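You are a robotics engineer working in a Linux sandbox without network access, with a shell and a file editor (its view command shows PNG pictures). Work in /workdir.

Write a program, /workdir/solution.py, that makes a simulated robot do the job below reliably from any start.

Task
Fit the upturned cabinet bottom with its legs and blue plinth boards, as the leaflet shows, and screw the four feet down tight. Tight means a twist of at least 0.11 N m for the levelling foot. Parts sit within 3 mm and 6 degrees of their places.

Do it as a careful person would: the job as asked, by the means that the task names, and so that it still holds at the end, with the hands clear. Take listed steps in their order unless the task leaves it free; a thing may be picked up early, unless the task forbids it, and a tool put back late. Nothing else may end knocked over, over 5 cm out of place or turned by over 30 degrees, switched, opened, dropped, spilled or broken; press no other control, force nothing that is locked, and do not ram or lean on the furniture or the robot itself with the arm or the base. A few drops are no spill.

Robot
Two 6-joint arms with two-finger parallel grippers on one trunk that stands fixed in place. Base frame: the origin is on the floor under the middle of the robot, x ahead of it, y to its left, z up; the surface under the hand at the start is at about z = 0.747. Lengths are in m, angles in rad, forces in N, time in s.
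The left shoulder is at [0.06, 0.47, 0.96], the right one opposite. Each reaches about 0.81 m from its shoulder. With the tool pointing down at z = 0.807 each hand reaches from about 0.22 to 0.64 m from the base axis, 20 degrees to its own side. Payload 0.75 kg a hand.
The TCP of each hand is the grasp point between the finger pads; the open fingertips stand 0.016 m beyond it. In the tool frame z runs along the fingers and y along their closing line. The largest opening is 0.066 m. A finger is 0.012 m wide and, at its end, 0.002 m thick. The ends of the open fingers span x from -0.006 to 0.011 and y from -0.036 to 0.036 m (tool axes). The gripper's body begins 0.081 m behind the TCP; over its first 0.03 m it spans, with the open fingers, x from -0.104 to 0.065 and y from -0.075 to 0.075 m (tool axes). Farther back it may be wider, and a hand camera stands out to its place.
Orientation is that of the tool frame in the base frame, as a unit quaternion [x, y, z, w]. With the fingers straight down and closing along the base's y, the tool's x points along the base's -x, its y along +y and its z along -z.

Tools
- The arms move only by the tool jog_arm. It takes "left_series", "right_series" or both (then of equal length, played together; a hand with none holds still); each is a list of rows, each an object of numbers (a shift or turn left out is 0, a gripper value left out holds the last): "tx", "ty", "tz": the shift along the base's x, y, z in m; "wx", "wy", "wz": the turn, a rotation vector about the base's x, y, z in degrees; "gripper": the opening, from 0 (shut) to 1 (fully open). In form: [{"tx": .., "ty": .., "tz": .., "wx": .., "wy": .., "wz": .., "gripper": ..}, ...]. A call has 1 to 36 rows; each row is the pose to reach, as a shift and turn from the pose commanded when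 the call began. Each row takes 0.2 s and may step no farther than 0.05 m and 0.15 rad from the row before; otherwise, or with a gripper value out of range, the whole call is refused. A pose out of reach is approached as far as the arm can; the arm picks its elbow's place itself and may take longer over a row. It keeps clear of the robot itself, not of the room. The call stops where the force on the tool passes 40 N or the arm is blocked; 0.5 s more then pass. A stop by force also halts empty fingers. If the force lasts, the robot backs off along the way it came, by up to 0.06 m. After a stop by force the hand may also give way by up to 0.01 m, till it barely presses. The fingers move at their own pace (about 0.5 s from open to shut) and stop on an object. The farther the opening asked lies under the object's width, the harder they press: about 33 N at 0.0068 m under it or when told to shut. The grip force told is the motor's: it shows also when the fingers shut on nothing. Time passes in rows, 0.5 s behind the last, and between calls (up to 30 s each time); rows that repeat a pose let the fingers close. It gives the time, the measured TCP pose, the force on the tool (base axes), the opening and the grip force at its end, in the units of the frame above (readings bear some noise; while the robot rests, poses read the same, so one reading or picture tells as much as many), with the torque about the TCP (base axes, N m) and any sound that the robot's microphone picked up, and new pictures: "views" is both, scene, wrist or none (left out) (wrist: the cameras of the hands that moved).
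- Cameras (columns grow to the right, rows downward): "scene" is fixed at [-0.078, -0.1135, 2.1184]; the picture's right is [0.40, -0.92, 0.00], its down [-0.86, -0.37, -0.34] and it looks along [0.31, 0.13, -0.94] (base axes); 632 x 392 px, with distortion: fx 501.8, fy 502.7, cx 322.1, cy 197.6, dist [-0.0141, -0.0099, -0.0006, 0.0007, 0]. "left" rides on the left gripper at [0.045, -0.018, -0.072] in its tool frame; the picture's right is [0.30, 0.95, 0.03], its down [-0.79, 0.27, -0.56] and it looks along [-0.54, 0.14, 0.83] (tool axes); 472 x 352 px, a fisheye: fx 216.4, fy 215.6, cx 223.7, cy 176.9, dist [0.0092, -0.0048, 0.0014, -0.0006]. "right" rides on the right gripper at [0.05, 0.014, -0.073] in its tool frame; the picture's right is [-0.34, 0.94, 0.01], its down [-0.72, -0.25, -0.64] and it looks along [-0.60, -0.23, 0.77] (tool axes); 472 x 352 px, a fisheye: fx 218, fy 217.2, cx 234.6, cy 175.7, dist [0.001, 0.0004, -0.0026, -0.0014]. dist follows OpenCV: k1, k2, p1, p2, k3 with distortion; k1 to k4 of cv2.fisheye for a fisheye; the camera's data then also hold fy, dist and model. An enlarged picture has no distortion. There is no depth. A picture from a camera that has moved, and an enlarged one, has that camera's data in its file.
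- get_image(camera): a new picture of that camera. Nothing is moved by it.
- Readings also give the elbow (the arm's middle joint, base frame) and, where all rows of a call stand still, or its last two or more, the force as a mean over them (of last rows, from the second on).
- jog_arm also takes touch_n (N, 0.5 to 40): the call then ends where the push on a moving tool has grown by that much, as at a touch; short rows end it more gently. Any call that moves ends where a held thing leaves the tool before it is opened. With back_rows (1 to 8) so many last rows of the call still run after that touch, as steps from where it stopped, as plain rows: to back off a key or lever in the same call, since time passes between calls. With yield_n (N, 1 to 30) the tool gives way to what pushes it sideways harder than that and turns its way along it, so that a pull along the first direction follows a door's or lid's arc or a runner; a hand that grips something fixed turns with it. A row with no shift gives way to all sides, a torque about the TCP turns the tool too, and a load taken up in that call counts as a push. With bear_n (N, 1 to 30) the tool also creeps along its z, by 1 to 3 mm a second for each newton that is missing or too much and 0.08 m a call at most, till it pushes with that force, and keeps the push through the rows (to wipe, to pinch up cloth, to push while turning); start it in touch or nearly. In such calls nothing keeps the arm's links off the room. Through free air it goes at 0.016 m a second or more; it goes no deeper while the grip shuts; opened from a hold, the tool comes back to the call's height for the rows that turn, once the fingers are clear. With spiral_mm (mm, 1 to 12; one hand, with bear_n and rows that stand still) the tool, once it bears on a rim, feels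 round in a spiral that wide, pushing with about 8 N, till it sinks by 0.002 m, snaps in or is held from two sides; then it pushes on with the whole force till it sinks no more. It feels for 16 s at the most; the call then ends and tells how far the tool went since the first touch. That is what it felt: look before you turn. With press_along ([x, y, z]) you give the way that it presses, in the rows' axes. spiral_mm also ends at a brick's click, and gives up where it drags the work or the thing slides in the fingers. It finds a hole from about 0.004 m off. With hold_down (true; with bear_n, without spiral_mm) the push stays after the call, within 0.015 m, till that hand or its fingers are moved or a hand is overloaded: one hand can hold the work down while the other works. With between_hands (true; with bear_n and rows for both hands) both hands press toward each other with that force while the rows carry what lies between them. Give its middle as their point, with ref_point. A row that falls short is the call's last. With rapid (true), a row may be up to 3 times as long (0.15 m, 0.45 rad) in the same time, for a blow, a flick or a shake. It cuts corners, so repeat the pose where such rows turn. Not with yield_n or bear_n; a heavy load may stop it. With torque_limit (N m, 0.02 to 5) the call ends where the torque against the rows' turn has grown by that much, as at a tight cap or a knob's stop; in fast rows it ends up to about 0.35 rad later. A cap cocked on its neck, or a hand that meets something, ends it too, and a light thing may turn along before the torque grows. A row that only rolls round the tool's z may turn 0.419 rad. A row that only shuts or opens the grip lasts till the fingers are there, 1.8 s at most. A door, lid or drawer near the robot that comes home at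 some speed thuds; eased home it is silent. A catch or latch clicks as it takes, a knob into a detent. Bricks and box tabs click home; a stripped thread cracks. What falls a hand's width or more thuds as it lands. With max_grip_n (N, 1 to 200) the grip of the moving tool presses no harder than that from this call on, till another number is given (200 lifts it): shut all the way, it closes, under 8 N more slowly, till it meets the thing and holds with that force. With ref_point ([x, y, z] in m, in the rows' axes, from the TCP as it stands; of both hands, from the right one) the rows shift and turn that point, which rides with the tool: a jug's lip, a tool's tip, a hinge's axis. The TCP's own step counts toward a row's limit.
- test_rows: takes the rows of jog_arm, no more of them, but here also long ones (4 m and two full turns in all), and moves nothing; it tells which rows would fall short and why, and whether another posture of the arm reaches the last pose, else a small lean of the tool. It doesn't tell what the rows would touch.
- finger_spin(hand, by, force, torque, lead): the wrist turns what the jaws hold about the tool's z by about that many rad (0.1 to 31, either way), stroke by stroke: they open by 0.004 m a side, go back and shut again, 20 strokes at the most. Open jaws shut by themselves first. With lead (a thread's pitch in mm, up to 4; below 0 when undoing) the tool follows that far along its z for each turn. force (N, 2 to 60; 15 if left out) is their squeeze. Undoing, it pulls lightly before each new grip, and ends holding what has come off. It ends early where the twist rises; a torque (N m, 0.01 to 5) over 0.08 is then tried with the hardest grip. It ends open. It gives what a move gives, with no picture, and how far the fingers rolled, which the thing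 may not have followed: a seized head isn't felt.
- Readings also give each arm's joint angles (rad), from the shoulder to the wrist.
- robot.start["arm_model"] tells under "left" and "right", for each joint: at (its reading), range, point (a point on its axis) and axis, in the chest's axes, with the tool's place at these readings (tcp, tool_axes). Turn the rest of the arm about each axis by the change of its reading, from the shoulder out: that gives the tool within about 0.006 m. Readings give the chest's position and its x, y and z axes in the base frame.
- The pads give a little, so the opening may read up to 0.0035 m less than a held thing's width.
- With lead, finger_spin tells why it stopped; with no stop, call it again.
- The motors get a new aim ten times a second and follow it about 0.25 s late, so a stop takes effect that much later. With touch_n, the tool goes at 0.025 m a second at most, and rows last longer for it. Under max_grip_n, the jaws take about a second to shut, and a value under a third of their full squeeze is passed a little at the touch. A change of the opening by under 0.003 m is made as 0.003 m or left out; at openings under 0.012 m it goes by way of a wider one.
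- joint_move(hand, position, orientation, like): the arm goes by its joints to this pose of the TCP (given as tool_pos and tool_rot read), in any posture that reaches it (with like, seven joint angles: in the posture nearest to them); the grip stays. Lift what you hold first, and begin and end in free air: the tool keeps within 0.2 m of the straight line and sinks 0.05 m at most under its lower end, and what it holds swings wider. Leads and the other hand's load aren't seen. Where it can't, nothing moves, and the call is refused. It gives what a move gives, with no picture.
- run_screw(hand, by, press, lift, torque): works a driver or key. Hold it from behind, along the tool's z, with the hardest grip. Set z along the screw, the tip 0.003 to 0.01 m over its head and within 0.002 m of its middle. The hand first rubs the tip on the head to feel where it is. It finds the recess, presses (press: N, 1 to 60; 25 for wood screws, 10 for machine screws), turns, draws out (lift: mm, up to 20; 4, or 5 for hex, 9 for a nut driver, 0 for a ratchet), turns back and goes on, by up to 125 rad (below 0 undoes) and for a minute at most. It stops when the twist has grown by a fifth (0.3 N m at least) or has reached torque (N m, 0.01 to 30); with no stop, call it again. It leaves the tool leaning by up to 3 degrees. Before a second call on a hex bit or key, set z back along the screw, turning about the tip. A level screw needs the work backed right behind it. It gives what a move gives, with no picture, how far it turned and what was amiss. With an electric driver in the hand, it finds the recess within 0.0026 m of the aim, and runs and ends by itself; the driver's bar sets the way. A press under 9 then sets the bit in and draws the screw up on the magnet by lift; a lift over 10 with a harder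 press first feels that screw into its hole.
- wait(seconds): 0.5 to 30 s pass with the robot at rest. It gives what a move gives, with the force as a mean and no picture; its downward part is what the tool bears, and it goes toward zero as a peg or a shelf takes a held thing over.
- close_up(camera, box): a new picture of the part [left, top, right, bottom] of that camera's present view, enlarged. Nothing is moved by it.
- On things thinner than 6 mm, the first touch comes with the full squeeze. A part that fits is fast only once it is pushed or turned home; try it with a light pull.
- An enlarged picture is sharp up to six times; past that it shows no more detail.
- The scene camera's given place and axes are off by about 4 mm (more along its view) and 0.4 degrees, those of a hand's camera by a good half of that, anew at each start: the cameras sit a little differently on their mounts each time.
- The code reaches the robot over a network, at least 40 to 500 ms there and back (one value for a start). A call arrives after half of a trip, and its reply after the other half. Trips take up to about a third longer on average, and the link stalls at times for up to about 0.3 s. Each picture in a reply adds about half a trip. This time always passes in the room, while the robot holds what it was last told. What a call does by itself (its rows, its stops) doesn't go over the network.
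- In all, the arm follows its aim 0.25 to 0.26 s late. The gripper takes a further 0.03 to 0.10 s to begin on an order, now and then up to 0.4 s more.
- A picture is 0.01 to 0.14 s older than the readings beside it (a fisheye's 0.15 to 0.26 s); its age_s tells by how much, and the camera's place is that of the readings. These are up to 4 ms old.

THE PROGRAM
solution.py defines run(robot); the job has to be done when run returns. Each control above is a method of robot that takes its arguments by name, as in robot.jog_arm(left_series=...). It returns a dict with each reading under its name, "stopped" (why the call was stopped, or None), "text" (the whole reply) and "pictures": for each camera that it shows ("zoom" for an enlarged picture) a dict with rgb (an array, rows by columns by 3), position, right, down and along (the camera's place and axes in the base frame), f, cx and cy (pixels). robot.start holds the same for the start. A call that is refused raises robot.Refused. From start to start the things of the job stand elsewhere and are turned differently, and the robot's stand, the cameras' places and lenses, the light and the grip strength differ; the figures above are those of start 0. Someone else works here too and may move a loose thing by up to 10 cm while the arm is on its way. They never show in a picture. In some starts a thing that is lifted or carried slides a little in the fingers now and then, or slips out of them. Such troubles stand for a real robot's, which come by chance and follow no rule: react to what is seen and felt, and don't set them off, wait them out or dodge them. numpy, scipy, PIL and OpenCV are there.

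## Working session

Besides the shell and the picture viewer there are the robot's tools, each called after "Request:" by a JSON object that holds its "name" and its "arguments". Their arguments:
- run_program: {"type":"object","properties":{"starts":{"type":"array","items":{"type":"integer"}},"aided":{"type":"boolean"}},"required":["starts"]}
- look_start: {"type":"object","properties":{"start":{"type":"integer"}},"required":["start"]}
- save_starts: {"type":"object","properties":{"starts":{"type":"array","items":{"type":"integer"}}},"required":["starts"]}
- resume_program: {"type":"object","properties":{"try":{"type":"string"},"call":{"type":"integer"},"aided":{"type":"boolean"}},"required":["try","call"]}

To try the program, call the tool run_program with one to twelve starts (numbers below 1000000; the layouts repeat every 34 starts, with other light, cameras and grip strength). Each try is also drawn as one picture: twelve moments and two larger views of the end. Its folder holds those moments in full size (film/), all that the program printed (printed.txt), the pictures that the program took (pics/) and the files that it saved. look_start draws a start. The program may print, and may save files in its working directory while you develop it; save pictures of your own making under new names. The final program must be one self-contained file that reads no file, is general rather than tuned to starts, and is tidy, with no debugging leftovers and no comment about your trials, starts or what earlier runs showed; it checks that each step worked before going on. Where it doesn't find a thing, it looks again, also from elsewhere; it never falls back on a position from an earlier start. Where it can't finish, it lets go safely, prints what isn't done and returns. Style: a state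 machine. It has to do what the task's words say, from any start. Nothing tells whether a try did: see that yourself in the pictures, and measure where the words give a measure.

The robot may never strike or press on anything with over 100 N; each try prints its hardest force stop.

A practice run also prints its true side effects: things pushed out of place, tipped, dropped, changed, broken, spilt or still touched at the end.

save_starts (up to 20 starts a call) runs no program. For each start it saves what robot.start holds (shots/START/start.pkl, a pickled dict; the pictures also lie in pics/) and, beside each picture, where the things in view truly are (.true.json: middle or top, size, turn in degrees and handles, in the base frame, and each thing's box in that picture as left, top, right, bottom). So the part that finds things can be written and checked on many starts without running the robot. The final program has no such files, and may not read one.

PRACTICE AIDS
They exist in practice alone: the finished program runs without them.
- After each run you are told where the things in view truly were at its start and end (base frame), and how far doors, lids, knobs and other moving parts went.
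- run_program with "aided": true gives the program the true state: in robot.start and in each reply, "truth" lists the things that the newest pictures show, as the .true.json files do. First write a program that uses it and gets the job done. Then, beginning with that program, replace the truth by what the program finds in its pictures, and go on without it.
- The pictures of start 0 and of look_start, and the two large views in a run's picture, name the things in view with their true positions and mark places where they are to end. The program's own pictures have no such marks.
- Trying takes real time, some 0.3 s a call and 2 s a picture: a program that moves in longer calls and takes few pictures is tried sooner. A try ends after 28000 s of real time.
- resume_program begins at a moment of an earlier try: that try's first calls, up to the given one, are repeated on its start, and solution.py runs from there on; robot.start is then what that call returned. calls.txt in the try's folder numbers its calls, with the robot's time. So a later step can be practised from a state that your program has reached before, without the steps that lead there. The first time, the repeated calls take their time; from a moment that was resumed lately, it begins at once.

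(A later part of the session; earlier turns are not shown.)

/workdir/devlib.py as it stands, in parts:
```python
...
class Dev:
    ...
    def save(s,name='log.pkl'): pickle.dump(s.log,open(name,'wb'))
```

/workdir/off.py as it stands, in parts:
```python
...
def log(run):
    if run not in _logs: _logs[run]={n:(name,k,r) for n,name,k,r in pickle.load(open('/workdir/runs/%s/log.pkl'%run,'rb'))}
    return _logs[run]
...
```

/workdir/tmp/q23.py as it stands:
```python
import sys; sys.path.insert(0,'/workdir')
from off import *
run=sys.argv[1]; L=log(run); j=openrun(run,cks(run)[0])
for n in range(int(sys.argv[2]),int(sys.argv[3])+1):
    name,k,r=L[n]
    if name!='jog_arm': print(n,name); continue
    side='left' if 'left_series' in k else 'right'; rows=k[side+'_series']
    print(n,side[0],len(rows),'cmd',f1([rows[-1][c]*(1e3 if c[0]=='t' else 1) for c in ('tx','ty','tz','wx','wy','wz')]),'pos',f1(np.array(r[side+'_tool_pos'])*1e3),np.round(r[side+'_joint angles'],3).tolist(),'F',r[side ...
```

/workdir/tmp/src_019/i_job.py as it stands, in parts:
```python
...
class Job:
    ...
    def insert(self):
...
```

```bash
cd /workdir && cat src/a_geom.py src/b_shapes.py | head -380
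```

```text
import functools
import itertools

import cv2
import numpy as np
from scipy.spatial.transform import Rotation

MM = 1e-3
DEG = np.pi / 180
X, Y, Z = np.eye(3)


# ---------------------------------------------------------------- geometry

def rot(vector):
    return Rotation.from_rotvec(vector).as_matrix()


def rotvec(matrix):
    return Rotation.from_matrix(matrix).as_rotvec()


def norm(v):
    return np.sqrt(np.einsum('...i,...i', v, v))


def unit(v):
    return v / (norm(v)[..., None] + 1e-12)


def pose(R=np.eye(3), t=(0, 0, 0)):
    """Rigid transform(s) as 4 x 4 matrices."""
    R, t = np.asarray(R, float), np.asarray(t, float)
    T = np.zeros(np.broadcast_shapes(R.shape[:-2], t.shape[:-1]) + (4, 4))
    T[..., :3, :3], T[..., :3, 3], T[..., 3, 3] = R, t, 1
    return T


def shift(t):
    return pose(t=t)


def turn(vector):
    return pose(rot(vector))


def inv(T):
    R = np.swapaxes(T[..., :3, :3], -1, -2)
    return pose(R, -(R @ T[..., :3, 3:])[..., 0])


def apply(T, points):
    return points @ np.swapaxes(T[..., :3, :3], -1, -2) + T[..., None, :3, 3]


def at(T, point):
    return T[..., :3, :3] @ np.asarray(point, float) + T[..., :3, 3]


def nudge(T, step, pivot=None):
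    """T shifted by step[:3] and turned by step[3:] about the pivot (world axes)."""
    step = np.asarray(step, float)
    pivot = T[..., :3, 3] if pivot is None else pivot
    Q = rot(step[..., 3:])
    arm = (Q @ (T[..., :3, 3] - pivot)[..., None])[..., 0]
    return pose(Q @ T[..., :3, :3], pivot + arm + step[..., :3])


def gap(A, B, pivot=None):
    """The step for which nudge(A, step, pivot) is B."""
    pivot = A[..., :3, 3] if pivot is None else pivot
    D = B @ inv(A)
    moved = (D[..., :3, :3] @ pivot[..., None])[..., 0] + D[..., :3, 3]
    return np.concatenate([moved - pivot, rotvec(D[..., :3, :3])], -1)


def covariance(shifts, turns, axes=np.eye(3)):
    """Of a step with these standard deviations along and about the given axes."""
    root = np.kron(np.eye(2), axes) * np.r_[np.broadcast_to(shifts, 3), np.broadcast_to(turns, 3)]
    return root @ root.T


def angle_between(a, b):
    return np.arccos(np.clip((unit(a) * unit(b)).sum(-1), -1, 1))


def heading(v):
    return np.arctan2(v[..., 1], v[..., 0])


def wrap(angle, period=2 * np.pi):
    return (angle + period / 2) % period - period / 2


def all_ways(count):
    """Directions spread evenly over the sphere."""
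    i = np.arange(count) + 0.5
    z, a = 1 - 2 * i / count, i * np.pi * (3 - 5 ** 0.5)
    return np.c_[np.sqrt(1 - z * z) * np.cos(a), np.sqrt(1 - z * z) * np.sin(a), z]


class Solids:
    """Boxes and upright cylinders, each given by a pose and half sizes."""

    def __init__(self, T=(), half=(), is_round=()):
        self.T = np.reshape(np.asarray(T, float), (-1, 4, 4))
        self.half = np.reshape(np.asarray(half, float), (-1, 3))
        self.is_round = np.asarray(is_round, bool)

    @staticmethod
    def box(low, high, is_round=False):
        low, high = np.asarray(low, float), np.asarray(high, float)
        return Solids(shift((low + high) / 2), abs(high - low) / 2, [is_round])

    def __add__(self, other):
        return Solids(np.r_[self.T, other.T], np.r_[self.half, other.half],
                      np.r_[self.is_round, other.is_round])

    def __len__(self):
        return len(self.half)

    def moved(self, T):
        return Solids(T @ self.T, self.half, self.is_round)

    def scaled(self, k):
        return Solids(pose(self.T[:, :3, :3], self.T[:, :3, 3] * k), self.half * k, self.is_round)

    def near(self, point, radius):
        keep = self.distances(np.reshape(point, (1, 3)))[:, 0] < radius
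        return Solids(self.T[keep], self.half[keep], self.is_round[keep])

    def distances(self, points):
        """Signed distance of every point from every solid."""
        p = apply(inv(self.T), points)
        d = abs(p) - self.half[:, None]
        r = self.is_round
        d[r, :, 0] = np.hypot(p[r, :, 0], p[r, :, 1]) - self.half[r, :1]
        d[r, :, 1] = -1
        return norm(np.maximum(d, 0)) + np.minimum(d.max(-1), 0)

    def distance(self, points):
        if not len(self):
            return np.ones(points.shape[:-1])
        return self.distances(points.reshape(-1, 3)).min(0).reshape(points.shape[:-1])

    def hide(self, eye, points):
        """Which of the points lie behind a solid, as seen from the eye."""
        if not len(self):
            return np.zeros(len(points), bool)
        back = inv(self.T)
        e = apply(back, eye[None])
        d = apply(back, points) - e
        d[abs(d) < 1e-9] = 1e-9
        h = self.half[:, None]
        a, b = (-h - e) / d, (h - e) / d
        enter, leave = np.minimum(a, b), np.maximum(a, b)
        r = self.is_round
        if r.any():
            dd = (d[r, :, :2] ** 2).sum(-1)
            mid = -(d[r, :, :2] * e[r, :, :2]).sum(-1) / dd
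            disc = mid ** 2 - ((e[r, :, :2] ** 2).sum(-1) - h[r, :, 0] ** 2) / dd
            root = np.where(disc > 0, np.sqrt(abs(disc)), -1)
            enter[r, :, :2], leave[r, :, :2] = (mid - root)[..., None], (mid + root)[..., None]
        enter, leave = enter.max(-1), leave.min(-1)
        return ((enter < leave) & (leave > 0) & (enter < 1)).any(0)


# ---------------------------------------------------------------- models of the kit

DARK, GREY, BLUE, PLY, WHITE, ANY = range(6)

# The kit's proportions in millimetres. Its true size is measured at run time.
DIM = dict(
    panel_x=135.15, panel_y=88.2, panel_z=16.0, leg_x=75.0, leg_y=38.15, dowel_x=16.0, hole_r=3.93,
    flange_x=22.95, flange_y=19.98, flange_z=3.8, cup=16.8, cup_in=13.46, cup_z=26.0, floor_z=4.0,
    dowel_r=3.6, dowel_z=10.0,
    leg=12.88, leg_z=69.85, bore_r=8.3,
    foot_r=21.03, lobe=0.62, foot_z=11.8, disc_r=14.73, stem_r=7.0, stem_z=14.1,
    long_x=126.75, board=5.98, board_z=69.7, groove_x=112.1, groove=6.5, groove_y=2.1,
    collar_y=30.08, collar=17.18, collar_in=13.91, collar_low=37.9, collar_high=49.6,
    short_x=64.95)
LOBES = 14

# The turns about its x axis, in degrees, with which a part lies on level ground when it doesn't stand.
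LYING = dict(socket=(-98, -30, 30, 98, 180), leg=(90, 180), foot=(45, 90, 180), long=(-44, 90), short=(90,))


class Shape:
    """A rigid model: its solids, points along its edges and points on its faces.

    An edge row holds point, tangent, the normals of the two faces and whether it
    only shows as an outline. A face row holds point, normal and material."""

    def __init__(self, solids=Solids(), edges=np.zeros((0, 13)), faces=np.zeros((0, 7))):
        self.solids, self.edges, self.faces = solids, edges, faces

    def __add__(self, other):
        return Shape(self.solids + other.solids, np.r_[self.edges, other.edges],
                     np.r_[self.faces, other.faces])

    def moved(self, T):
        edges, faces = self.edges.copy(), self.faces.copy()
        for rows, count in ((edges, 4), (faces, 2)):
            for i in range(count):
                rows[:, 3 * i:3 * i + 3] = rows[:, 3 * i:3 * i + 3] @ T[:3, :3].T
            rows[:, :3] += T[:3, 3]
        return Shape(self.solids.moved(T), edges, faces)

    def scaled(self, k):
        edges, faces = self.edges.copy(), self.faces.copy()
        edges[:, :3] *= k
        faces[:, :3] *= k
        return Shape(self.solids.scaled(k), edges, faces)

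    def fused(self):
        """Without the edges and faces that vanish where the solids meet."""
        p, a, b = self.edges[:, :3], self.edges[:, 6:9], self.edges[:, 9:12]
        filled = [self.solids.distance(p + 0.2 * (i * a + j * b)) < 0
                  for i, j in ((1, 1), (1, -1), (-1, 1))]
        square = abs(a).max(1) * abs(b).max(1) - abs((a * b).sum(1)) > 0.999
        keep = ~square | ~np.any(filled, 0)
        free = self.solids.distance(self.faces[:, :3] + 0.3 * self.faces[:, 3:6]) > 0
        return Shape(self.solids, self.edges[keep], self.faces[free])

    def middle(self):
        return (self.faces[:, :3].min(0) + self.faces[:, :3].max(0)) / 2

    def flip(self):
        """The turn that swaps top and bottom."""
        return nudge(pose(), np.r_[0, 0, 0, np.pi * X], self.middle)

    def points(self):
        return np.r_[self.edges[:, :3], self.faces[:, :3]]

    def corners(self):
        return self.points[np.unique((self.points @ all_ways(60).T).argmax(0))]


def rows_of(*columns):
    count = len(columns[0])
    return np.hstack([np.broadcast_to(np.asarray(c, float), (count, np.shape(c)[-1] if np.ndim(c) else 1))
                      for c in columns])


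def spaced(a, b, pitch):
    n = max(1, round(abs(b - a) / pitch))
    return a + (b - a) * (np.arange(n) + 0.5) / n


def block(low, high, paint, pitch=2.3):
    """A box; paint gives one material, or those of its -x, +x, -y, +y, -z and +z faces."""
    ends = np.sort([low, high], 0).T
    paint = np.broadcast_to(paint, 6)
    axes = np.eye(3)
    edges, faces = [], []
    for i, j, k in ((0, 1, 2), (1, 2, 0), (2, 0, 1)):
        for a, b in itertools.product((0, 1), repeat=2):
            p = np.outer(spaced(*ends[i], pitch), axes[i]) + ends[j, a] * axes[j] + ends[k, b] * axes[k]
            edges.append(rows_of(p, axes[i], (2 * a - 1) * axes[j], (2 * b - 1) * axes[k], 0))
        for a in (0, 1):
            p = np.array([ends[i, a] * axes[i] + u * axes[j] + v * axes[k]
                          for u in spaced(*ends[j], 2.4 * pitch) for v in spaced(*ends[k], 2.4 * pitch)])
            faces.append(rows_of(p, (2 * a - 1) * axes[i], paint[2 * i + a]))
    return Shape(Solids.box(low, high), np.vstack(edges), np.vstack(faces))


def frame(centre, outer, inner, z0, z1, paint):
    """Four walls round a square opening."""
    walls = Shape()
    for s in (-1, 1):
        walls += block((s * inner, -outer, z0), (s * outer, outer, z1), paint)
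        walls += block((-inner, s * inner, z0), (inner, s * outer, z1), paint)
    return walls.moved(shift(centre))


def outline(radius, count):
    """Points, tangents and outward normals of a closed curve round the z axis."""
    a = (np.arange(count) + 0.5) * 2 * np.pi / count

    def curve(t):
        return np.c_[np.cos(t), np.sin(t), 0 * t] * np.reshape(radius(t) if callable(radius) else radius, (-1, 1))
    tangent = unit(curve(a + 1e-4) - curve(a - 1e-4))
    return curve(a), tangent, np.cross(tangent, Z)


def circle(radius, z, count=24):
    """The edge of a hole or of a patch in a face that looks up."""
    p, tangent, _ = outline(radius, count)
    return Shape(edges=rows_of(p + z * Z, tangent, Z, Z, 0))


def patch(radii, z, normal, paint):
    p = np.vstack([outline(r, max(3, round(1.3 * r)))[0] for r in radii])
    return Shape(faces=rows_of(p + z * Z, normal, paint))


def drum(radius, core, z0, z1, count, rims):
    """The dark side of a cylinder, with a rim at the ends named in rims (-1, 1)."""
    p, tangent, normal = outline(radius, count)
    edges = [rows_of(p + (z1 if s > 0 else z0) * Z, tangent, normal, s * Z, 0) for s in rims]
    before, after = unit(normal + np.roll(normal, 1, 0)), unit(normal + np.roll(normal, -1, 0))
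    edges += [rows_of(p + z * Z, Z, before, after, 1) for z in spaced(z0, z1, 2.3)]
    faces = [rows_of(p[::3] + z * Z, normal[::3], DARK) for z in spaced(z0, z1, 6)]
    return Shape(Solids.box((-core, -core, z0), (core, core, z1), True), np.vstack(edges), np.vstack(faces))


def build_shapes(d):
    """All parts in millimetres, each with its origin on the face that it sits on."""
    panel = block((-d['panel_x'], -d['panel_y'], -d['panel_z']), (d['panel_x'], d['panel_y'], 0),
                  [ANY] * 5 + [WHITE], 4)
    panel.edges = panel.edges[panel.edges[:, 2] > -0.01]
    for i, j, k in itertools.product((-1, 1), repeat=3):
        panel += circle(d['hole_r'], 0, 16).moved(shift((i * d['leg_x'] + k * d['dowel_x'], j * d['leg_y'], 0)))

    socket = block((-d['flange_x'], -d['flange_y'], 0), (d['flange_x'], d['flange_y'], d['flange_z']), DARK)
    socket = (socket + frame((0, 0, 0), d['cup'], d['cup_in'], d['flange_z'], d['cup_z'], DARK)).fused()
    for s in (-1, 1):
        dowel = drum(d['dowel_r'], d['dowel_r'], -d['dowel_z'] + 2, 0, 18, ())
        socket += (dowel + patch([1], -d['dowel_z'], -Z, DARK)).moved(shift(s * d['dowel_x'] * X))

    leg = block((-d['leg'], -d['leg'], 0), (d['leg'], d['leg'], d['leg_z']), GREY)
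    leg.faces = leg.faces[(leg.faces[:, 5] < 0.5) | (norm(leg.faces[:, :2]) > d['bore_r'] + 2)]
    leg += circle(d['bore_r'], d['leg_z']) + patch([2, 4, 5], d['leg_z'], Z, DARK)

    foot = drum(lambda a: d['foot_r'] + d['lobe'] * np.cos(LOBES * a), d['foot_r'] - d['lobe'],
                0, d['foot_z'], 6 * LOBES, (-1, 1))
    foot += drum(d['stem_r'], d['stem_r'], -d['stem_z'], 0, 24, (-1,)) + circle(d['disc_r'], d['foot_z'], 40)
    foot += patch([3, 7, 11], d['foot_z'], Z, GREY) + patch([16], d['foot_z'], Z, DARK)
    foot += patch([11, 16], 0, -Z, DARK) + patch([4], -d['stem_z'], -Z, DARK)

    t, top, paint = d['board'], d['board_z'], [PLY, PLY, BLUE, ANY, PLY, PLY]
    near, far = d['groove_x'] - d['groove'], d['groove_x'] + d['groove']
    long = block((-d['long_x'], -t, 0), (d['long_x'], d['groove_y'], top), paint, 4)
    for x0, x1 in ((-d['long_x'], -far), (-near, near), (far, d['long_x'])):
        long += block((x0, d['groove_y'], 0), (x1, t, top), paint, 4)
    for s in (-1, 1):
        x, y = s * d['leg_x'], d['collar_y']
        long += frame((x, y, 0), d['collar'], d['collar_in'], d['collar_low'], d['collar_high'], DARK)
        long += block((x - d['collar'], t, d['collar_low']), (x + d['collar'], y - d['collar'], d['collar_high']), DARK)

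    short = block((-d['short_x'], -t, 0), (d['short_x'], t, top), [PLY, PLY, BLUE, BLUE, PLY, PLY], 3)
    return dict(panel=panel, socket=socket, leg=leg, foot=foot, long=long.fused(), short=short)


MAT_Z, TABLE_Z = -16, -27.5

# Where the kit board holds a part that doesn't stand well: in the tray's pockets and between the rails.
NESTS = dict(socket=[(x, 144, -5) for x in range(-120, 121, 15)],
             foot=[(-199.5, y, 1.5) for y in (-63.5, 2.5, 68.5, 134.5)] + [(x, 144, -2) for x in range(-120, 121, 40)])
TRAY_LANDS = [(-199.5, y, -2) for y in (-30.5, 35.5, 101.5)]


def kit_fittings():
    """The kit board with its trays and pegs, in the panel's frame (+y toward the robot)."""
    boxes = [(-380, 380, -140, 190, MAT_Z), (-135, 135, -88, 88, 0),
             (-144, 144, 127, 135, -5), (-144, 144, 153, 161, -5),
             (-221, -179, -86, 162, -2), (-288, -256, -89, 160, 2)]
    boxes += [(i * 110, i * 146, j * 63, j * 99, -2) for i in (-1, 1) for j in (-1, 1)]
    boxes += [(x - 4, x + 4, y - 8, y + 8, 8) for x in (-329, -350) for y in (135, 66, -25, -94)]
    boxes += [(x - 5, x + 5, y - 8, y + 8, 16) for x in (212, 232, 302, 322) for y in (130, -65)]
    return sum((Solids.box((x0, y0, TABLE_Z), (x1, y1, top)) for x0, x1, y0, y1, top in boxes), Solids())
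```

```bash
cd /workdir && cat off.py sm.py tt.py tmp/ed.py tmp/dd.sh tmp/q24.py; cat devlog.py; ls runs | tail -12
```

```text
import sys,os; sys.path.insert(0,'/workdir'); os.chdir('/workdir/tmp')
from dev import *
def openrun(run,ck):
    R,j,name=pickle.load(open('/workdir/runs/%s/ck%d.pkl'%(run,ck),'rb')); return j
_logs={}
def log(run):
    if run not in _logs: _logs[run]={n:(name,k,r) for n,name,k,r in pickle.load(open('/workdir/runs/%s/log.pkl'%run,'rb'))}
    return _logs[run]
def views_at(j,run,n):
    L=log(run); ns=[n]
    while L[ns[0]-1][0]!='jog_arm': ns.insert(0,ns[0]-1)
    a=j.arm=j.arms[L[n][1]['camera']]; a._absorb(L[ns[0]-1][2])
    vs=[a._view(list(L[i][2]['pictures'].values())[0]) for i in ns]
    return vs
import re,glob
def cks(run): return sorted(int(re.findall(r'ck(\d+)',f)[0]) for f in glob.glob('/workdir/runs/%s/ck*.pkl'%run))
def at_call(run,n):
    j=openrun(run,max(c for c in cks(run) if c<=n)); return j,views_at(j,run,n)
def oldjob(s):
    """survey of an old run, with the present code"""
    d=sorted(glob.glob('/workdir/runs/01[789]_start%d/job.pkl'%s))[-1]; old=load(d)
    class Fake: start=load('/workdir/shots/%d/start.pkl'%(s%34))
    j=Job(Fake); j.kit.settle(old.kit.P,old.kit.k); j.views=old.views; j.surveys=9; j.hunts=99; j.sightings=old.sightings
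    for k,a in j.arms.items():
        c=old.arms[k].calibration; a.calibration.mount,a.calibration.state,a.calibration.spread=c.mount,c.state,c.spread
    c=d.replace('job','loose2')
    if os.path.exists(c) and not os.environ.get('FRESH'): j.kit.loose,j.kit.leaflet=load(c)
    else: j.kit.leaflet=find_leaflet(j.kit,j.views); j.scan(j.views); pickle.dump((j.kit.loose,j.kit.leaflet),open(c,'wb'))
    for p in j.kit.loose: p.inspected=True
    return j
import sys,glob,re
C=dict(APPROACH='a',GRASP='g',CARRY='c',ENTER='E',BACK_OUT='B',SEAT='S',SCREW='w',SET_DOWN='D',VERIFY='V',INSPECT='I',SURVEY='Y',STOW='T',SLIPPED='!',REVIEW='R',CENTRE='',SHOVE='H',TIP='X')
for p in sys.argv[1:]:
  for d in sorted(glob.glob('/workdir/runs/%s*'%p)):
    out=[];cur=None
    for l in open(d+'/trace.txt'):
        w=l.split()
        if w[0]=='APPROACH':
            m=re.match(r'APPROACH #(\d+) t=\d+ real=\d+ (.*) (left|right) cost \S+ final (\w+) lean (\d+)/(\d+)',l)
            name=''.join(x[0] for x in m[2].split()[:-1])+m[2].split()[-1][0].upper()
            if name!=cur: cur=name; out.append(' %s#%s:'%(name,m[1]))
            out.append('l' if m[3]=='left' else 'r')
        elif w[0] in C: out.append(C[w[0]])
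        elif 'force on the tool' in l: out.append('F')
        elif 'reach' in l: out.append('^')
        elif '!!' in l and 'torque' not in l: out.append('?')
    s=''.join(out)
    s=re.sub(r'((l|r)gw)\1+',lambda m:'(%sw%d)'%(m[2],len(m[0])//3),s).replace('gcESV','.')
    print(d.split('/')[-1],s)
import sys,re,glob
d=glob.glob('/workdir/runs/%s*'%sys.argv[1])[0] if '_' in sys.argv[1] else None
a,b=map(int,sys.argv[2:4]); n=0
for l in open(d+'/trace.txt'):
    m=re.search(r'#(\d+)',l)
    if m: n=int(m[1])
    if a<=n<=b: print(re.sub(r' t=\d+ real=\d+','',l.strip())[:160])
def sub(f,a,b,n=1):
    f='/workdir/'+f; s=open(f).read(); assert s.count(a)>=1,(f,a); open(f,'w').write(s.replace(a,b) if n==0 else s.replace(a,b,n))
def between(f,a,b,new):
    f='/workdir/'+f; s=open(f).read(); i=s.index(a); k=s.index(b,i+1) if b else len(s); open(f,'w').write(s[:i]+new+s[k:])
cd /workdir; export OMP_NUM_THREADS=1; (python tmp/$1.py 0 2 > tmp/o0.txt 2>&1 &  python tmp/$1.py 1 2 > tmp/o1.txt 2>&1; wait); cat tmp/o0.txt tmp/o1.txt
import sys; sys.path.insert(0,'/workdir')
from off import *
run=sys.argv[1]; L=log(run); last=None
for n in range(int(sys.argv[2]),int(sys.argv[3])+1):
    name,k,r=L[n]
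    if name=='get_image':
        s=' | '.join('%s %s y%d t%d'%(KIND[t['name']][:2],','.join('%d'%round(c*1e3) for c in t['centre']),t['yaw'],t['tilt']) for t in r['truth'] if KIND.get(t['name']) in sys.argv[4].split(','))
        print(n,s)
import pickle,glob,sys,types,os,time
def build():
    src=''.join(open(f).read() for f in sorted(glob.glob('/workdir/src/[a-z]_*.py')))
    open('asm_src.py','w').write(src)
    m=types.ModuleType('asm'); sys.modules['asm']=m
    exec(compile(src,os.path.abspath('asm_src.py'),'exec'),m.__dict__); return m
class Logged:
    """robot wrapper: counts calls, keeps replies, survives pickling"""
    real=None
    def __init__(s,robot): Logged.real=robot; s.start=robot.start; s.Refused=robot.Refused; s.n=0; s.log=[]; s.truth=robot.start.get('truth')
    def __getstate__(s): return {'n':s.n}
    def __setstate__(s,d): s.__dict__.update(d); s.log=[]; s.start=Logged.real.start if Logged.real else None; s.Refused=Logged.real.Refused if Logged.real else Exception; s.truth=None
    def __getattr__(s,name):
        if name.startswith('__'): raise AttributeError(name)
        def f(**k):
            r=getattr(Logged.real,name)(**k); s.n+=1
            s.log.append((s.n,name,k,r)); s.truth=r.get('truth',s.truth)
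            return r
        return f
    def save(s): pickle.dump(s.log,open('log.pkl','wb'))
def checkpoint(obj,n): pickle.dump(obj,open(f'ck{n}.pkl','wb'))
033_start13
033_start2
033_start24
033_start44
033_start49
033_start58
033_start64
033_start83
034_start35
034_start48
034_start56
034_start58
```

```bash
cd /workdir && python sm.py 034 | cut -c1-900; python tt.py 034_start35 590 720 | cut -c1-140
```

```text
034_start35 Y flS#23:l. frS#61:l. nlS#98:l. nrS#130:l. flL#164:l. frL#201:r. nlL#241:rgcDl. nrL#294:r. flB#335:lgcDr.rgSV nlB#416:l. lsB#454:rgcDlgcEBEBESVlgSV rsB#574:rgcDlgcEBESBESBETcDTcDTcDTcDTcDTcDTcDTcDTcDTcDTcDTcDTcDTcDTcDTcDTcDTcDTcDTcDTcDTcDTcDTcDTcDTcDTcDT
034_start48 Y flS#21:l. frS#55:r. nlS#92:l. nrS#124:l. flL#160:l. frL#195:r. nlL#231:r. nrL#272:rrgcDlgcDl. flB#356:l. nlB#391:l. lsB#432:rgcDl. rsB#500:r.rgSV flF#561:rgcDlgcEwlgw frF#632:rgcEw(rw3)? nlF#716:rgcDlgcEwlgw nrF#783:rgcEwrgw flF#830:(lw3)V frF#873:(rw4)?^?(rw2)V nlF#964:(lw3)V nrF#1011:(rw3)VRYIIYIIIIYIIYIIIIYIIYIIIIYIIYIIII
034_start56 Y flS#23:lgcEBESV frS#71:lgcEBESV nlS#115:l. nrS#145:lgcEBESV flL#189:l. frL#226:l. nlL#260:rgcDl. nrL#317:rgcDIl. flB#379:lgcDr. nlB#434:l. lsB#475:rgcDl. rsB#541:rgcDlgcEBEBESV flF#648:lgcEw(lw2) frF#706:rgcDlgcEw(lw3) nlF#806:rgcDlgcEwlgw nrF#881:rgcEwlgw flF#935:(lw2)?(lw2)V frF#991:(lw3)lg(lw4)V nlF#1092:(lw3)V nrF#1132:(lw3)VR flF#1179:lgV nlF#1199:lgVRYIIYIIIIYIIYIIIIYIIYIIIIYIIYIIII
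034_start58 Y flS#22:l. frS#51:lgcEBESV nlS#90:l. nrS#116:l. flL#143:l. frL#177:l. nlL#207:l. nrL#238:l. flB#273:l. nlB#307:l. lsB#340:rgcDl. rsB#409:rgcDl. flF#481:lgcEwlgw frF#524:lgcEwlgw nlF#569:rgcDTcDTcDTcDTcDTcDTcDTcDTcDTcDTcDTcDTcDTcDTcDTcDTcDTcDTcDTcDTcDTcDTcDTcDTcDTcDTcDTcDTcDTcDTcDTcDTcDTcDTcDTcDTcDTcDTcDTcDTcDTcDTcDTcDTcDTcDTcDTcDTcDTcDTcDTcDTcDTcDTcDTcDTcDTcDTcDTcDlIlgcEwlgw nrF#978:rrgcDrgcDlgcEwlgw flF#1074:(lw4)V frF#1129:(lw4)V nlF#1182:(lw4)V nrF#1234:(lw4)VR flF#1293:lgV nlF#1306:lgV nrF#1322:lgVRYIIYIIIIYIIYIIIIYIIYIIIIYIIYIIII
press 2 to -8.0 [0.5 -0.2 2.4 0.2 -0.1 -0.0] F [2.9 6.7 9.1] load 2.5 #591
RELEASE #591
grip 20.9 -> 21.0 F [3.6 5.4 0.9]
CHOOSE #594
APPROACH #594 right short board left cost 7.5 final True lean 37/37 at [351.4 15.8 791.2]
see short 0.86 121 [-0.1 1.3 -1.0 -0.5 -0.3 0.1] #599
see short 0.64 128 [0.5 -0.3 0.0 -0.2 -0.1 0.2] #602
see short 0.77 94 [0.3 -0.2 -0.1 0.3 0.0 0.0] #602
GRASP #602
grip 0.0 -> 11.2 F [-0.6 0.8 3.3] [-0.5 0.3 -0.5 -0.1 0.2 0.2]
CARRY #604
see short 0.49 82 [-1.0 0.4 0.0 -0.1 -0.3 -0.3] #609
see short 0.64 79 [0.4 0.6 -2.0 -2.2 -3.6 -1.5] #609
see work 0.64 1875 [-0.5 -0.6 2.2 -0.0 -0.1 -0.1] #609
ENTER #609
hover 77.3 [1.9 9.6 78.8 -0.6 0.3 -0.9] F [2.2 -3.2 2.0] #610
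see short 0.72 76 [0.1 0.1 0.0 -0.2 -0.5 0.1] #612
see work 0.61 1986 [-0.1 -0.0 0.3 -0.0 0.0 -0.0] #612
see long 0.53 313 [-0.2 0.3 0.0 0.0 -0.0 0.2] #612
see long 0.61 500 [0.3 0.4 0.0 0.0 0.0 -0.1] #612
opening [0.3 0.1 0.0 -0.0 -0.0 0.1] pinch 0.2
hover 78.3 [11.0 29.1 73.4 -0.3 -0.1 -1.0] F [-7.7 7.1 1.6] #616
press 4 to 69.3 [10.7 26.7 68.6 -0.4 -0.2 -0.6] F [-8.4 9.1 2.9] load 0.0 #617
eased -1 0.9 [4.5 12.1 56.0 0.4 -0.4 -0.3] F [5.2 -5.3 0.3]
press 4 to 62.3 [4.5 12.1 56.0 0.4 -0.4 -0.3] F [5.2 -5.3 0.3] load 0.0 #620
see short 0.56 74 [-0.4 0.5 -1.2 0.0 0.5 0.0] #622
see short 0.76 85 [-2.4 -0.2 3.2 5.6 10.2 2.2] #622
see work 0.62 1929 [0.7 0.2 0.2 0.0 -0.0 0.0] #622
BACK_OUT #622
ENTER #624
hover 77.3 [-1.5 -2.3 84.0 -0.9 0.4 -0.1] F [-4.7 5.6 0.5] #625
see short 0.68 84 [0.6 -0.5 -0.1 0.5 0.7 0.1] #627
see work 0.63 1631 [-0.2 -0.3 0.8 0.1 -0.1 -0.1] #627
see long 0.41 206 [0.0 0.2 0.0 0.0 -0.0 0.1] #627
see long 0.69 411 [0.1 0.1 0.0 -0.0 -0.1 -0.1] #627
opening [0.0 0.0 0.0 -0.0 -0.0 0.0] pinch 0.1
hover 78.3 [1.7 1.8 77.1 0.4 -0.4 0.3] F [-4.9 6.2 0.7] #631
press 4 to 69.3 [-0.1 -0.5 69.9 -0.2 0.1 -0.1] F [-1.9 2.2 3.9] load 4.0 #637
eased 1 0.8 [-0.8 1.4 66.1 -0.1 -0.0 0.1] F [-10.1 11.0 0.5]
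press 4 to 62.3 [-0.8 1.4 66.1 -0.1 -0.0 0.1] F [-10.1 11.0 0.5] load 4.0 #640
see short 0.73 85 [-0.1 -0.0 -0.8 0.1 0.2 -0.2] #642
see work 0.63 1682 [0.2 -0.0 0.7 0.0 -0.1 -0.1] #642
SEAT #642
press 4 to 0.0 [0.0 1.4 33.7 0.4 0.1 -0.1] F [-4.1 5.7 7.8] load 4.7 #650
see short 0.49 80 [-1.9 1.1 -1.0 0.3 0.5 -0.0] #652
see short 0.65 79 [-4.1 0.7 0.4 4.1 6.7 0.8] #652
see work 0.56 1402 [0.7 0.8 0.0 0.1 0.0 0.0] #652
BACK_OUT #652
ENTER #654
hover 77.3 [0.5 1.0 81.0 0.1 0.1 0.2] F [-6.8 6.2 1.1] #655
see short 0.54 81 [0.3 -0.0 0.3 -0.1 0.2 0.1] #657
see short 0.59 80 [0.8 -0.6 0.9 1.2 2.1 0.4] #657
see short 0.74 89 [5.5 -2.5 -1.0 -3.5 -4.2 -0.8] #657
see work 0.60 1535 [-0.2 -0.3 0.2 0.0 -0.1 -0.1] #657
see long 0.48 184 [0.6 -0.3 0.0 0.0 0.0 -0.3] #657
see long 0.65 430 [0.1 0.1 0.0 -0.0 -0.1 -0.0] #657
opening [0.1 0.0 0.0 -0.0 -0.0 0.1] pinch 0.1
hover 78.3 [0.9 0.3 78.0 0.0 0.1 -0.1] F [0.4 -0.4 1.2] #659
press 4 to 69.3 [0.7 1.1 66.2 0.8 -0.1 0.4] F [-0.7 0.4 2.2] load 0.0 #662
eased -1 0.8 [-0.5 -1.4 66.1 -0.1 -0.4 0.3] F [7.7 -7.5 -4.9]
press 4 to 62.3 [-0.5 1.4 60.5 0.4 0.4 0.4] F [0.2 -0.5 2.1] load 2.8 #669
see short 0.76 90 [0.2 0.0 0.3 -0.2 -0.2 -0.1] #671
see work 0.62 1150 [0.4 0.3 0.7 -0.2 0.0 0.2] #671
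SEAT #671
press 4 to 0.0 [-0.9 -0.7 40.5 -0.3 0.2 -0.1] F [-1.8 3.2 2.3] load 4.5 #676
see short 0.75 89 [-0.0 0.0 -0.1 0.2 0.3 -0.1] #678
see work 0.67 1033 [-0.1 0.2 -0.1 0.0 0.0 0.0] #678
press 8 to 0.0 [0.5 0.3 20.2 -0.1 -0.4 0.2] F [-2.7 1.7 9.0] load 8.4 #684
see short 0.69 88 [0.0 -0.0 0.1 0.0 0.1 -0.1] #686
see work 0.65 1036 [1.2 1.3 -0.0 0.0 -0.0 0.1] #686
press 14 to 0.0 [-0.7 -0.5 20.9 -0.2 -0.4 -0.2] F [-2.0 1.3 13.8] load 14.8 #689
see short 0.71 91 [0.1 -0.0 0.2 0.1 0.3 -0.0] #691
see work 0.65 1026 [0.4 0.2 0.4 -0.0 -0.0 0.0] #691
BACK_OUT #691
ENTER #693
STOW #693
CARRY #693
see short 0.78 86 [-1.1 -2.4 -2.4 -2.4 1.5 -0.8] #698
see work 0.00 0 [0.0 0.0 0.0 0.0 0.0 0.0] #698
SET_DOWN #698
hover 6.0 [-5.1 -1.5 19.2 -0.9 1.0 -0.1] F [-8.0 4.8 11.2] #700
press 2 to -8.0 [-2.6 2.1 17.2 0.1 0.2 -0.0] F [-6.7 3.0 3.1] load 3.1 #702
STOW #702
CARRY #702
see short 0.78 86 [0.1 0.6 0.4 0.8 -0.6 0.2] #706
see work 0.00 0 [0.0 0.0 0.0 0.0 0.0 0.0] #706
SET_DOWN #706
hover 6.0 [-3.4 -4.4 20.9 -0.4 0.6 0.1] F [-11.8 9.5 17.7] #707
press 2 to -8.0 [-3.4 -4.4 20.9 -0.4 0.6 0.1] F [-11.8 9.5 17.7] load 3.1 #707
STOW #707
CARRY #707
see short 0.75 86 [-0.3 -0.0 0.4 1.6 -1.1 0.3] #711
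see work 0.00 0 [0.0 0.0 0.0 0.0 0.0 0.0] #711
SET_DOWN #711
hover 6.0 [-2.5 -6.9 26.5 -0.7 0.9 0.6] F [-12.8 12.0 23.8] #712
press 2 to -8.0 [-2.5 -6.9 26.5 -0.7 0.9 0.6] F [-12.8 12.0 23.8] load 3.1 #712
STOW #712
CARRY #712
see short 0.78 89 [-0.0 -0.1 0.1 -0.0 0.0 0.0] #716
see work 0.00 0 [0.0 0.0 0.0 0.0 0.0 0.0] #716
SET_DOWN #716
hover 6.0 [-2.3 -6.9 26.1 -0.8 0.9 0.5] F [-14.1 14.0 24.6] #717
press 2 to -8.0 [-2.3 -6.9 26.1 -0.8 0.9 0.5] F [-14.1 14.0 24.6] load 3.1 #717
STOW #717
CARRY #717
```

```bash
cd /workdir && cat src/d_kin.py
```

```text
# ---------------------------------------------------------------- the arms' kinematics

class Chain:
    """One arm. Its angles are heading, shoulder lift, elbow bend, forearm roll, wrist bend and spin."""

    SOFTNESS = np.array([3.2, 3.2, 2.4, 14, 9.5, 14]) * 1e-3

    def __init__(self, model, chest):
        points = np.array(model['point']) + chest
        self.shoulder = points[1]
        self.upper = norm(points[3] - points[1])
        self.fore = norm(points[5] - points[3])
        self.hand = norm(np.array(model['tcp']) + chest - points[5])
        self.reach = self.upper + self.fore - 7 * MM
        self.low = np.array([-2.6, 0.17, 0.0, -1.9, 0.3, -2.95])
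        self.high = np.array([2.6, 2.6, 2.6, 1.9, 2.1, 2.95])

    def wrist(self, T):
        return T[..., :3, 3] - self.hand * T[..., :3, 2]

    def angles(self, T, spare=1e-6):
        """Inverse kinematics with the elbow up; a pose out of reach gets the arm all but stretched."""
        w = self.wrist(T) - self.shoulder
        a, b = self.upper, self.fore
        d = np.clip(norm(w), 0.05, a + b - spare)
        head = heading(w)
        bend = np.arccos((d * d - a * a - b * b) / (2 * a * b))
        lift = np.arctan2(w[..., 2], norm(w[..., :2])) + np.arctan2(b * np.sin(bend), a + b * np.cos(bend))
        forearm = rot(head[..., None] * Z) @ rot((bend - lift)[..., None] * Y)
        M = np.swapaxes(forearm, -1, -2) @ T[..., :3, :3]
        pitch = np.arccos(np.clip(M[..., 0, 2], -1, 1))
        roll = np.arctan2(M[..., 1, 2], -M[..., 2, 2])
        spin = np.arctan2(M[..., 0, 1], -M[..., 0, 0])
        return np.stack([head, lift, bend, roll, pitch, spin], -1)

    def links(self, q):
        """The frames at the six joints, their axes, and the tool's pose."""
        q = np.asarray(q, float)
        frames, axes = [], []
        T = shift(self.shoulder)
        for i, (length, axis) in enumerate(((0, Z), (0, -Y), (self.upper, Y), (self.fore, X), (0, Y), (0, X))):
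            T = T @ shift(length * X) @ turn(q[..., i, None] * axis)
            frames.append(T)
            axes.append(T[..., :3, :3] @ axis)
        return np.stack(frames, -3), np.stack(axes, -2), T @ shift(self.hand * X) @ turn(np.pi / 2 * Y)

    def tool(self, q):
        return self.links(q)[2]

    def sag(self, q):
        """How far the arm's own weight pulls each joint from its command."""
        frames, axes, T = self.links(q)
        joints = frames[..., :3, 3]
        masses = ((0.8, 1, (joints[..., 1, :] + joints[..., 2, :]) / 2),
                  (0.6, 2, (joints[..., 2, :] + joints[..., 3, :]) / 2),
                  (0.9, 5, at(T, (-0.01, 0, -0.11))))
        torque = sum(mass * (np.arange(6) <= last) * (np.cross(p[..., None, :] - joints, -9.8 * Z) * axes).sum(-1)
                     for mass, last, p in masses)
        return torque * self.SOFTNESS

    def levers(self, T, point):
        """How a point of the tool moves with each joint."""
        frames, axes, T = self.links(self.angles(T))
        return np.cross(axes, at(T, point) - frames[:, :3, 3])

    def slack(self, T):
        """How far, in metres of reach, a pose lies inside what the arm can do."""
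        q = self.angles(T)
        limits = 0.2 * np.minimum(q - self.low, self.high - q)[..., [0, 1, 3, 4, 5]].min(-1)
        wrist = self.wrist(T)
        distance, off_trunk = norm(wrist - self.shoulder), norm(wrist * [1, 0.5, 0]) - 0.17
        return np.min([self.reach - distance, distance - 0.2, off_trunk, limits], 0)


SLIDE = covariance([15 * MM, 15 * MM, MM], [0.004, 0.004, 0.05])


class Calibration:
    """Kalman filter for what lies between an arm's readings and the world that the cameras see.

    The state holds the joints' offsets, the pose of the stand, that of the camera on its
    bracket, and a remainder that only lasts while the arm stays where it is."""

    LASTING = np.r_[0.025, 0.015, 0.015, 0.045, 0.045, 0.04, [7 * MM] * 3, [0.007] * 3, [3 * MM] * 3, [0.004] * 3]
    PASSING = np.array([1.5, 1.5, 2.0, 4.0, 4.0, 5.0]) * 1e-3
    PIVOT = np.array([0.45, 0.1, 0.78])

    def __init__(self, chain, mount):
        self.chain, self.mount, self.prior = chain, mount, np.r_[self.LASTING, self.PASSING]
        self.reset()

    def remount(self, mount):
        self.mount, self.prior[12:15] = mount, 0.4 * MM
        self.reset()

    def reset(self):
        self.state = np.zeros(24)
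        self.spread = np.diag(self.prior ** 2)

    def tool(self, reading, state=None):
        x = self.state if state is None else state
        q = self.chain.angles(reading)
        T = self.chain.tool(q + x[..., :6] + x[..., 18:]) @ inv(self.chain.tool(q)) @ reading
        return nudge(T, x[..., 6:12], self.PIVOT)

    def bracket(self, state=None):
        return nudge(self.mount, (self.state if state is None else state)[..., 12:18])

    def camera(self, reading, state=None):
        return self.tool(reading, state) @ self.bracket(state)

    def reading_for(self, T, rounds=4):
        reading = T
        for _ in range(rounds):
            reading = reading @ inv(self.tool(reading)) @ T
        return reading

    def moved(self, joint_change):
        keep = np.r_[np.ones(18), np.full(6, np.exp(-norm(joint_change) / 0.5 - 0.02))]
        self.state = self.state * keep
        self.spread = self.spread * np.outer(keep, keep)
        self.spread[18:, 18:] += np.diag(self.PASSING ** 2 * (1 - keep[18:] ** 2))

    def loosen(self):
        """Allows for the kit having slid on the table."""
        self.spread[6:12, 6:12] += SLIDE

    def slope(self, reading, pivot):
        cameras = self.camera(reading, self.state + 1e-5 * np.eye(24))
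        return gap(self.camera(reading), cameras, pivot).T / 1e-5

    def doubt(self, reading, pivot):
        """The covariance of where the camera sees a thing at the pivot."""
        H = self.slope(reading, pivot)
        return H @ self.spread @ H.T

    def update(self, reading, camera, noise, pivot):
        """Takes in a measured pose of the camera; gives the surprise in standard deviations."""
        start = self.state
        for _ in range(3):
            H = self.slope(reading, pivot)
            expected = H @ self.spread @ H.T + noise
            gain = self.spread @ H.T @ np.linalg.inv(expected)
            surprise = gap(self.camera(reading), camera, pivot) + H @ (self.state - start)
            self.state = start + gain @ surprise
        self.spread = (np.eye(24) - gain @ H) @ self.spread
        self.spread = (self.spread + self.spread.T) / 2
        return np.linalg.solve(np.linalg.cholesky(expected), surprise)
```

```bash
cd /workdir && ls runs/034_start35 | grep -E 's6(8|9)' ; ls runs/034_start35/film; python tmp/q24.py 034_start35 600 700 short,long; python tmp/q23.py 034_start35 684 697; cat sh.py
```

```text
s686_200_short.jpg
s686_201_work.jpg
s691_202_short.jpg
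s691_203_work.jpg
s698_204_short.jpg
s698_205_work.jpg
00_0s.png
01_49s.png
02_137s.png
03_203s.png
04_289s.png
05_408s.png
06_631s.png
07_876s.png
08_1083s.png
09_1267s.png
10_1563s.png
11_1752s.png
608 lo 543,91,802 y-119 t0 | sh 640,163,802 y-30 t0 | lo 625,43,802 y60 t1 | sh 530,-29,885 y-30 t8
611 lo 543,91,802 y-119 t0 | sh 640,163,802 y-30 t0 | lo 625,43,802 y60 t1 | sh 521,-25,877 y-29 t5
621 lo 543,91,802 y-120 t0 | sh 641,163,802 y-30 t0 | lo 625,43,802 y60 t1 | sh 518,-21,859 y-28 t16
626 lo 543,91,802 y-120 t0 | sh 641,163,802 y-30 t0 | lo 625,43,802 y60 t1 | sh 530,-33,885 y-31 t4
641 lo 544,90,802 y-120 t0 | sh 640,163,802 y-30 t0 | lo 625,43,802 y60 t0 | sh 527,-30,867 y-31 t4
651 lo 539,93,805 y-120 t8 | sh 640,163,802 y-30 t0 | lo 625,43,802 y60 t0 | sh 524,-27,846 y-31 t22
656 lo 544,90,802 y-120 t0 | sh 640,163,802 y-30 t0 | lo 625,43,802 y60 t0 | sh 528,-27,893 y-31 t14
670 lo 543,91,802 y-120 t1 | sh 640,163,802 y-30 t0 | lo 625,44,802 y60 t0 | sh 528,-28,863 y-30 t1
677 lo 544,91,802 y-121 t0 | sh 640,163,802 y-30 t0 | lo 625,44,802 y60 t0 | sh 529,-29,843 y-30 t1
685 lo 544,91,802 y-121 t0 | sh 640,164,802 y-30 t0 | lo 626,45,802 y60 t0 | sh 528,-28,823 y-30 t1
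690 lo 544,91,802 y-121 t0 | sh 641,164,802 y-30 t0 | lo 626,45,802 y60 t0 | sh 529,-28,823 y-30 t1
697 lo 420,56,790 y-116 t90 | sh 641,164,802 y-30 t0 | lo 626,45,802 y60 t0 | sh 345,-5,813 y-121 t3
684 l 2 cmd [-0.8 0.7 -3.3 0.1 0.5 0.1] pos [565.8 -12.6 846.4] [0.869, 0.934, 0.0, 1.208, -1.852, 0.405, -0.991] F [-2.7, 1.7, 9.0] 
685 get_image
686 close_up
687 l 2 cmd [0.2 1.6 -4.6 0.4 0.0 0.1] pos [566.3 -12.7 846.6] [0.869, 0.935, 0.0, 1.208, -1.866, 0.405, -0.981] F [-3.5, 3.1, 9.6] 
688 l 2 cmd [-1.2 0.8 -5.4 0.1 0.6 0.1] pos [566.4 -12.8 846.5] [0.869, 0.937, 0.0, 1.206, -1.866, 0.407, -0.983] F [-2.9, 3.9, 11.6] 
689 l 2 cmd [-0.9 0.5 -2.5 0.2 0.3 -0.1] pos [566.6 -13.0 847.1] [0.869, 0.937, 0.0, 1.206, -1.869, 0.408, -0.981] F [-2.0, 1.3, 13.8] 
690 get_image
691 close_up
692 l 3 cmd [5.6 -9.0 41.4 -1.4 -3.7 -0.2] pos [566.1 -12.7 846.8] [0.871, 0.937, 0.0, 1.206, -1.85, 0.412, -1.0] F [-2.5, 2.6, -0.3] 
693 l 12 cmd [-0.1 2.0 65.3 -0.3 0.0 -0.0] pos [565.1 -12.5 897.5] [0.873, 0.836, 0.0, 1.206, -1.578, 0.393, -1.29] F [1.9, -2.1, -6.1] 
694 l 5 cmd [-7.1 -4.6 37.2 0.2 0.6 -0.8] pos [561.5 -14.9 932.8] [0.876, 0.775, 0.0, 1.183, -1.332, 0.401, -1.546] F [1.2, 0.3, -6.6] 
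695 l 36 cmd [-207.4 21.2 6.3 19.0 -22.5 -103.7] pos [354.6 2.0 975.0] [0.705, 0.581, 0.0, 1.311, 1.052, 1.258, 1.028] F [0.6, -1.4, 2.4] 
696 l 10 cmd [0.2 -22.0 -114.8 -4.4 24.6 11.8] pos [354.6 -15.9 856.0] [0.691, 0.864, 0.0, 1.408, 1.47, 1.216, 0.963] F [-5.6, 5.2, 2.3] 
697 get_image
import sys,glob
from PIL import Image,ImageDraw
d=glob.glob('/workdir/runs/'+sys.argv[1]+'*')[0]; cols=int(sys.argv[2]); size=int(sys.argv[3])
fs=[f for p in sys.argv[4:] for f in sorted(glob.glob(d+'/'+p+'*'))if f[-3:] in('jpg','png')]
W=Image.new('RGB',(size*cols,size*((len(fs)+cols-1)//cols)))
for i,f in enumerate(fs):
    im=Image.open(f).convert('RGB'); s=size/max(im.size); im=im.resize((int(im.width*s),int(im.height*s)),Image.LANCZOS); ImageDraw.Draw(im).text((3,3),f.split('/')[-1],fill=(255,255,0)); W.paste(im,(i%cols*size,i//cols*size))
W.save('/workdir/tmp/m.png')
```

```bash
cd /workdir && cat > tmp/pic.py <<'E'
import sys; sys.path.insert(0,'/workdir')
from off import *
L=log(sys.argv[1]); ims=[Image.fromarray(list(L[int(n)][2]['pictures'].values())[0]['rgb']) for n in sys.argv[2:]]
ims=[im.resize((int(im.width*480/im.height),480),Image.LANCZOS) for im in ims]
W=Image.new('RGB',(sum(i.width for i in ims),480)); x=0
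for im in ims: W.paste(im,(x,0)); x+=im.width
W.save('/workdir/tmp/m.png')
E
python tmp/pic.py 034_start35 690 691
```

```text
(no output)
```

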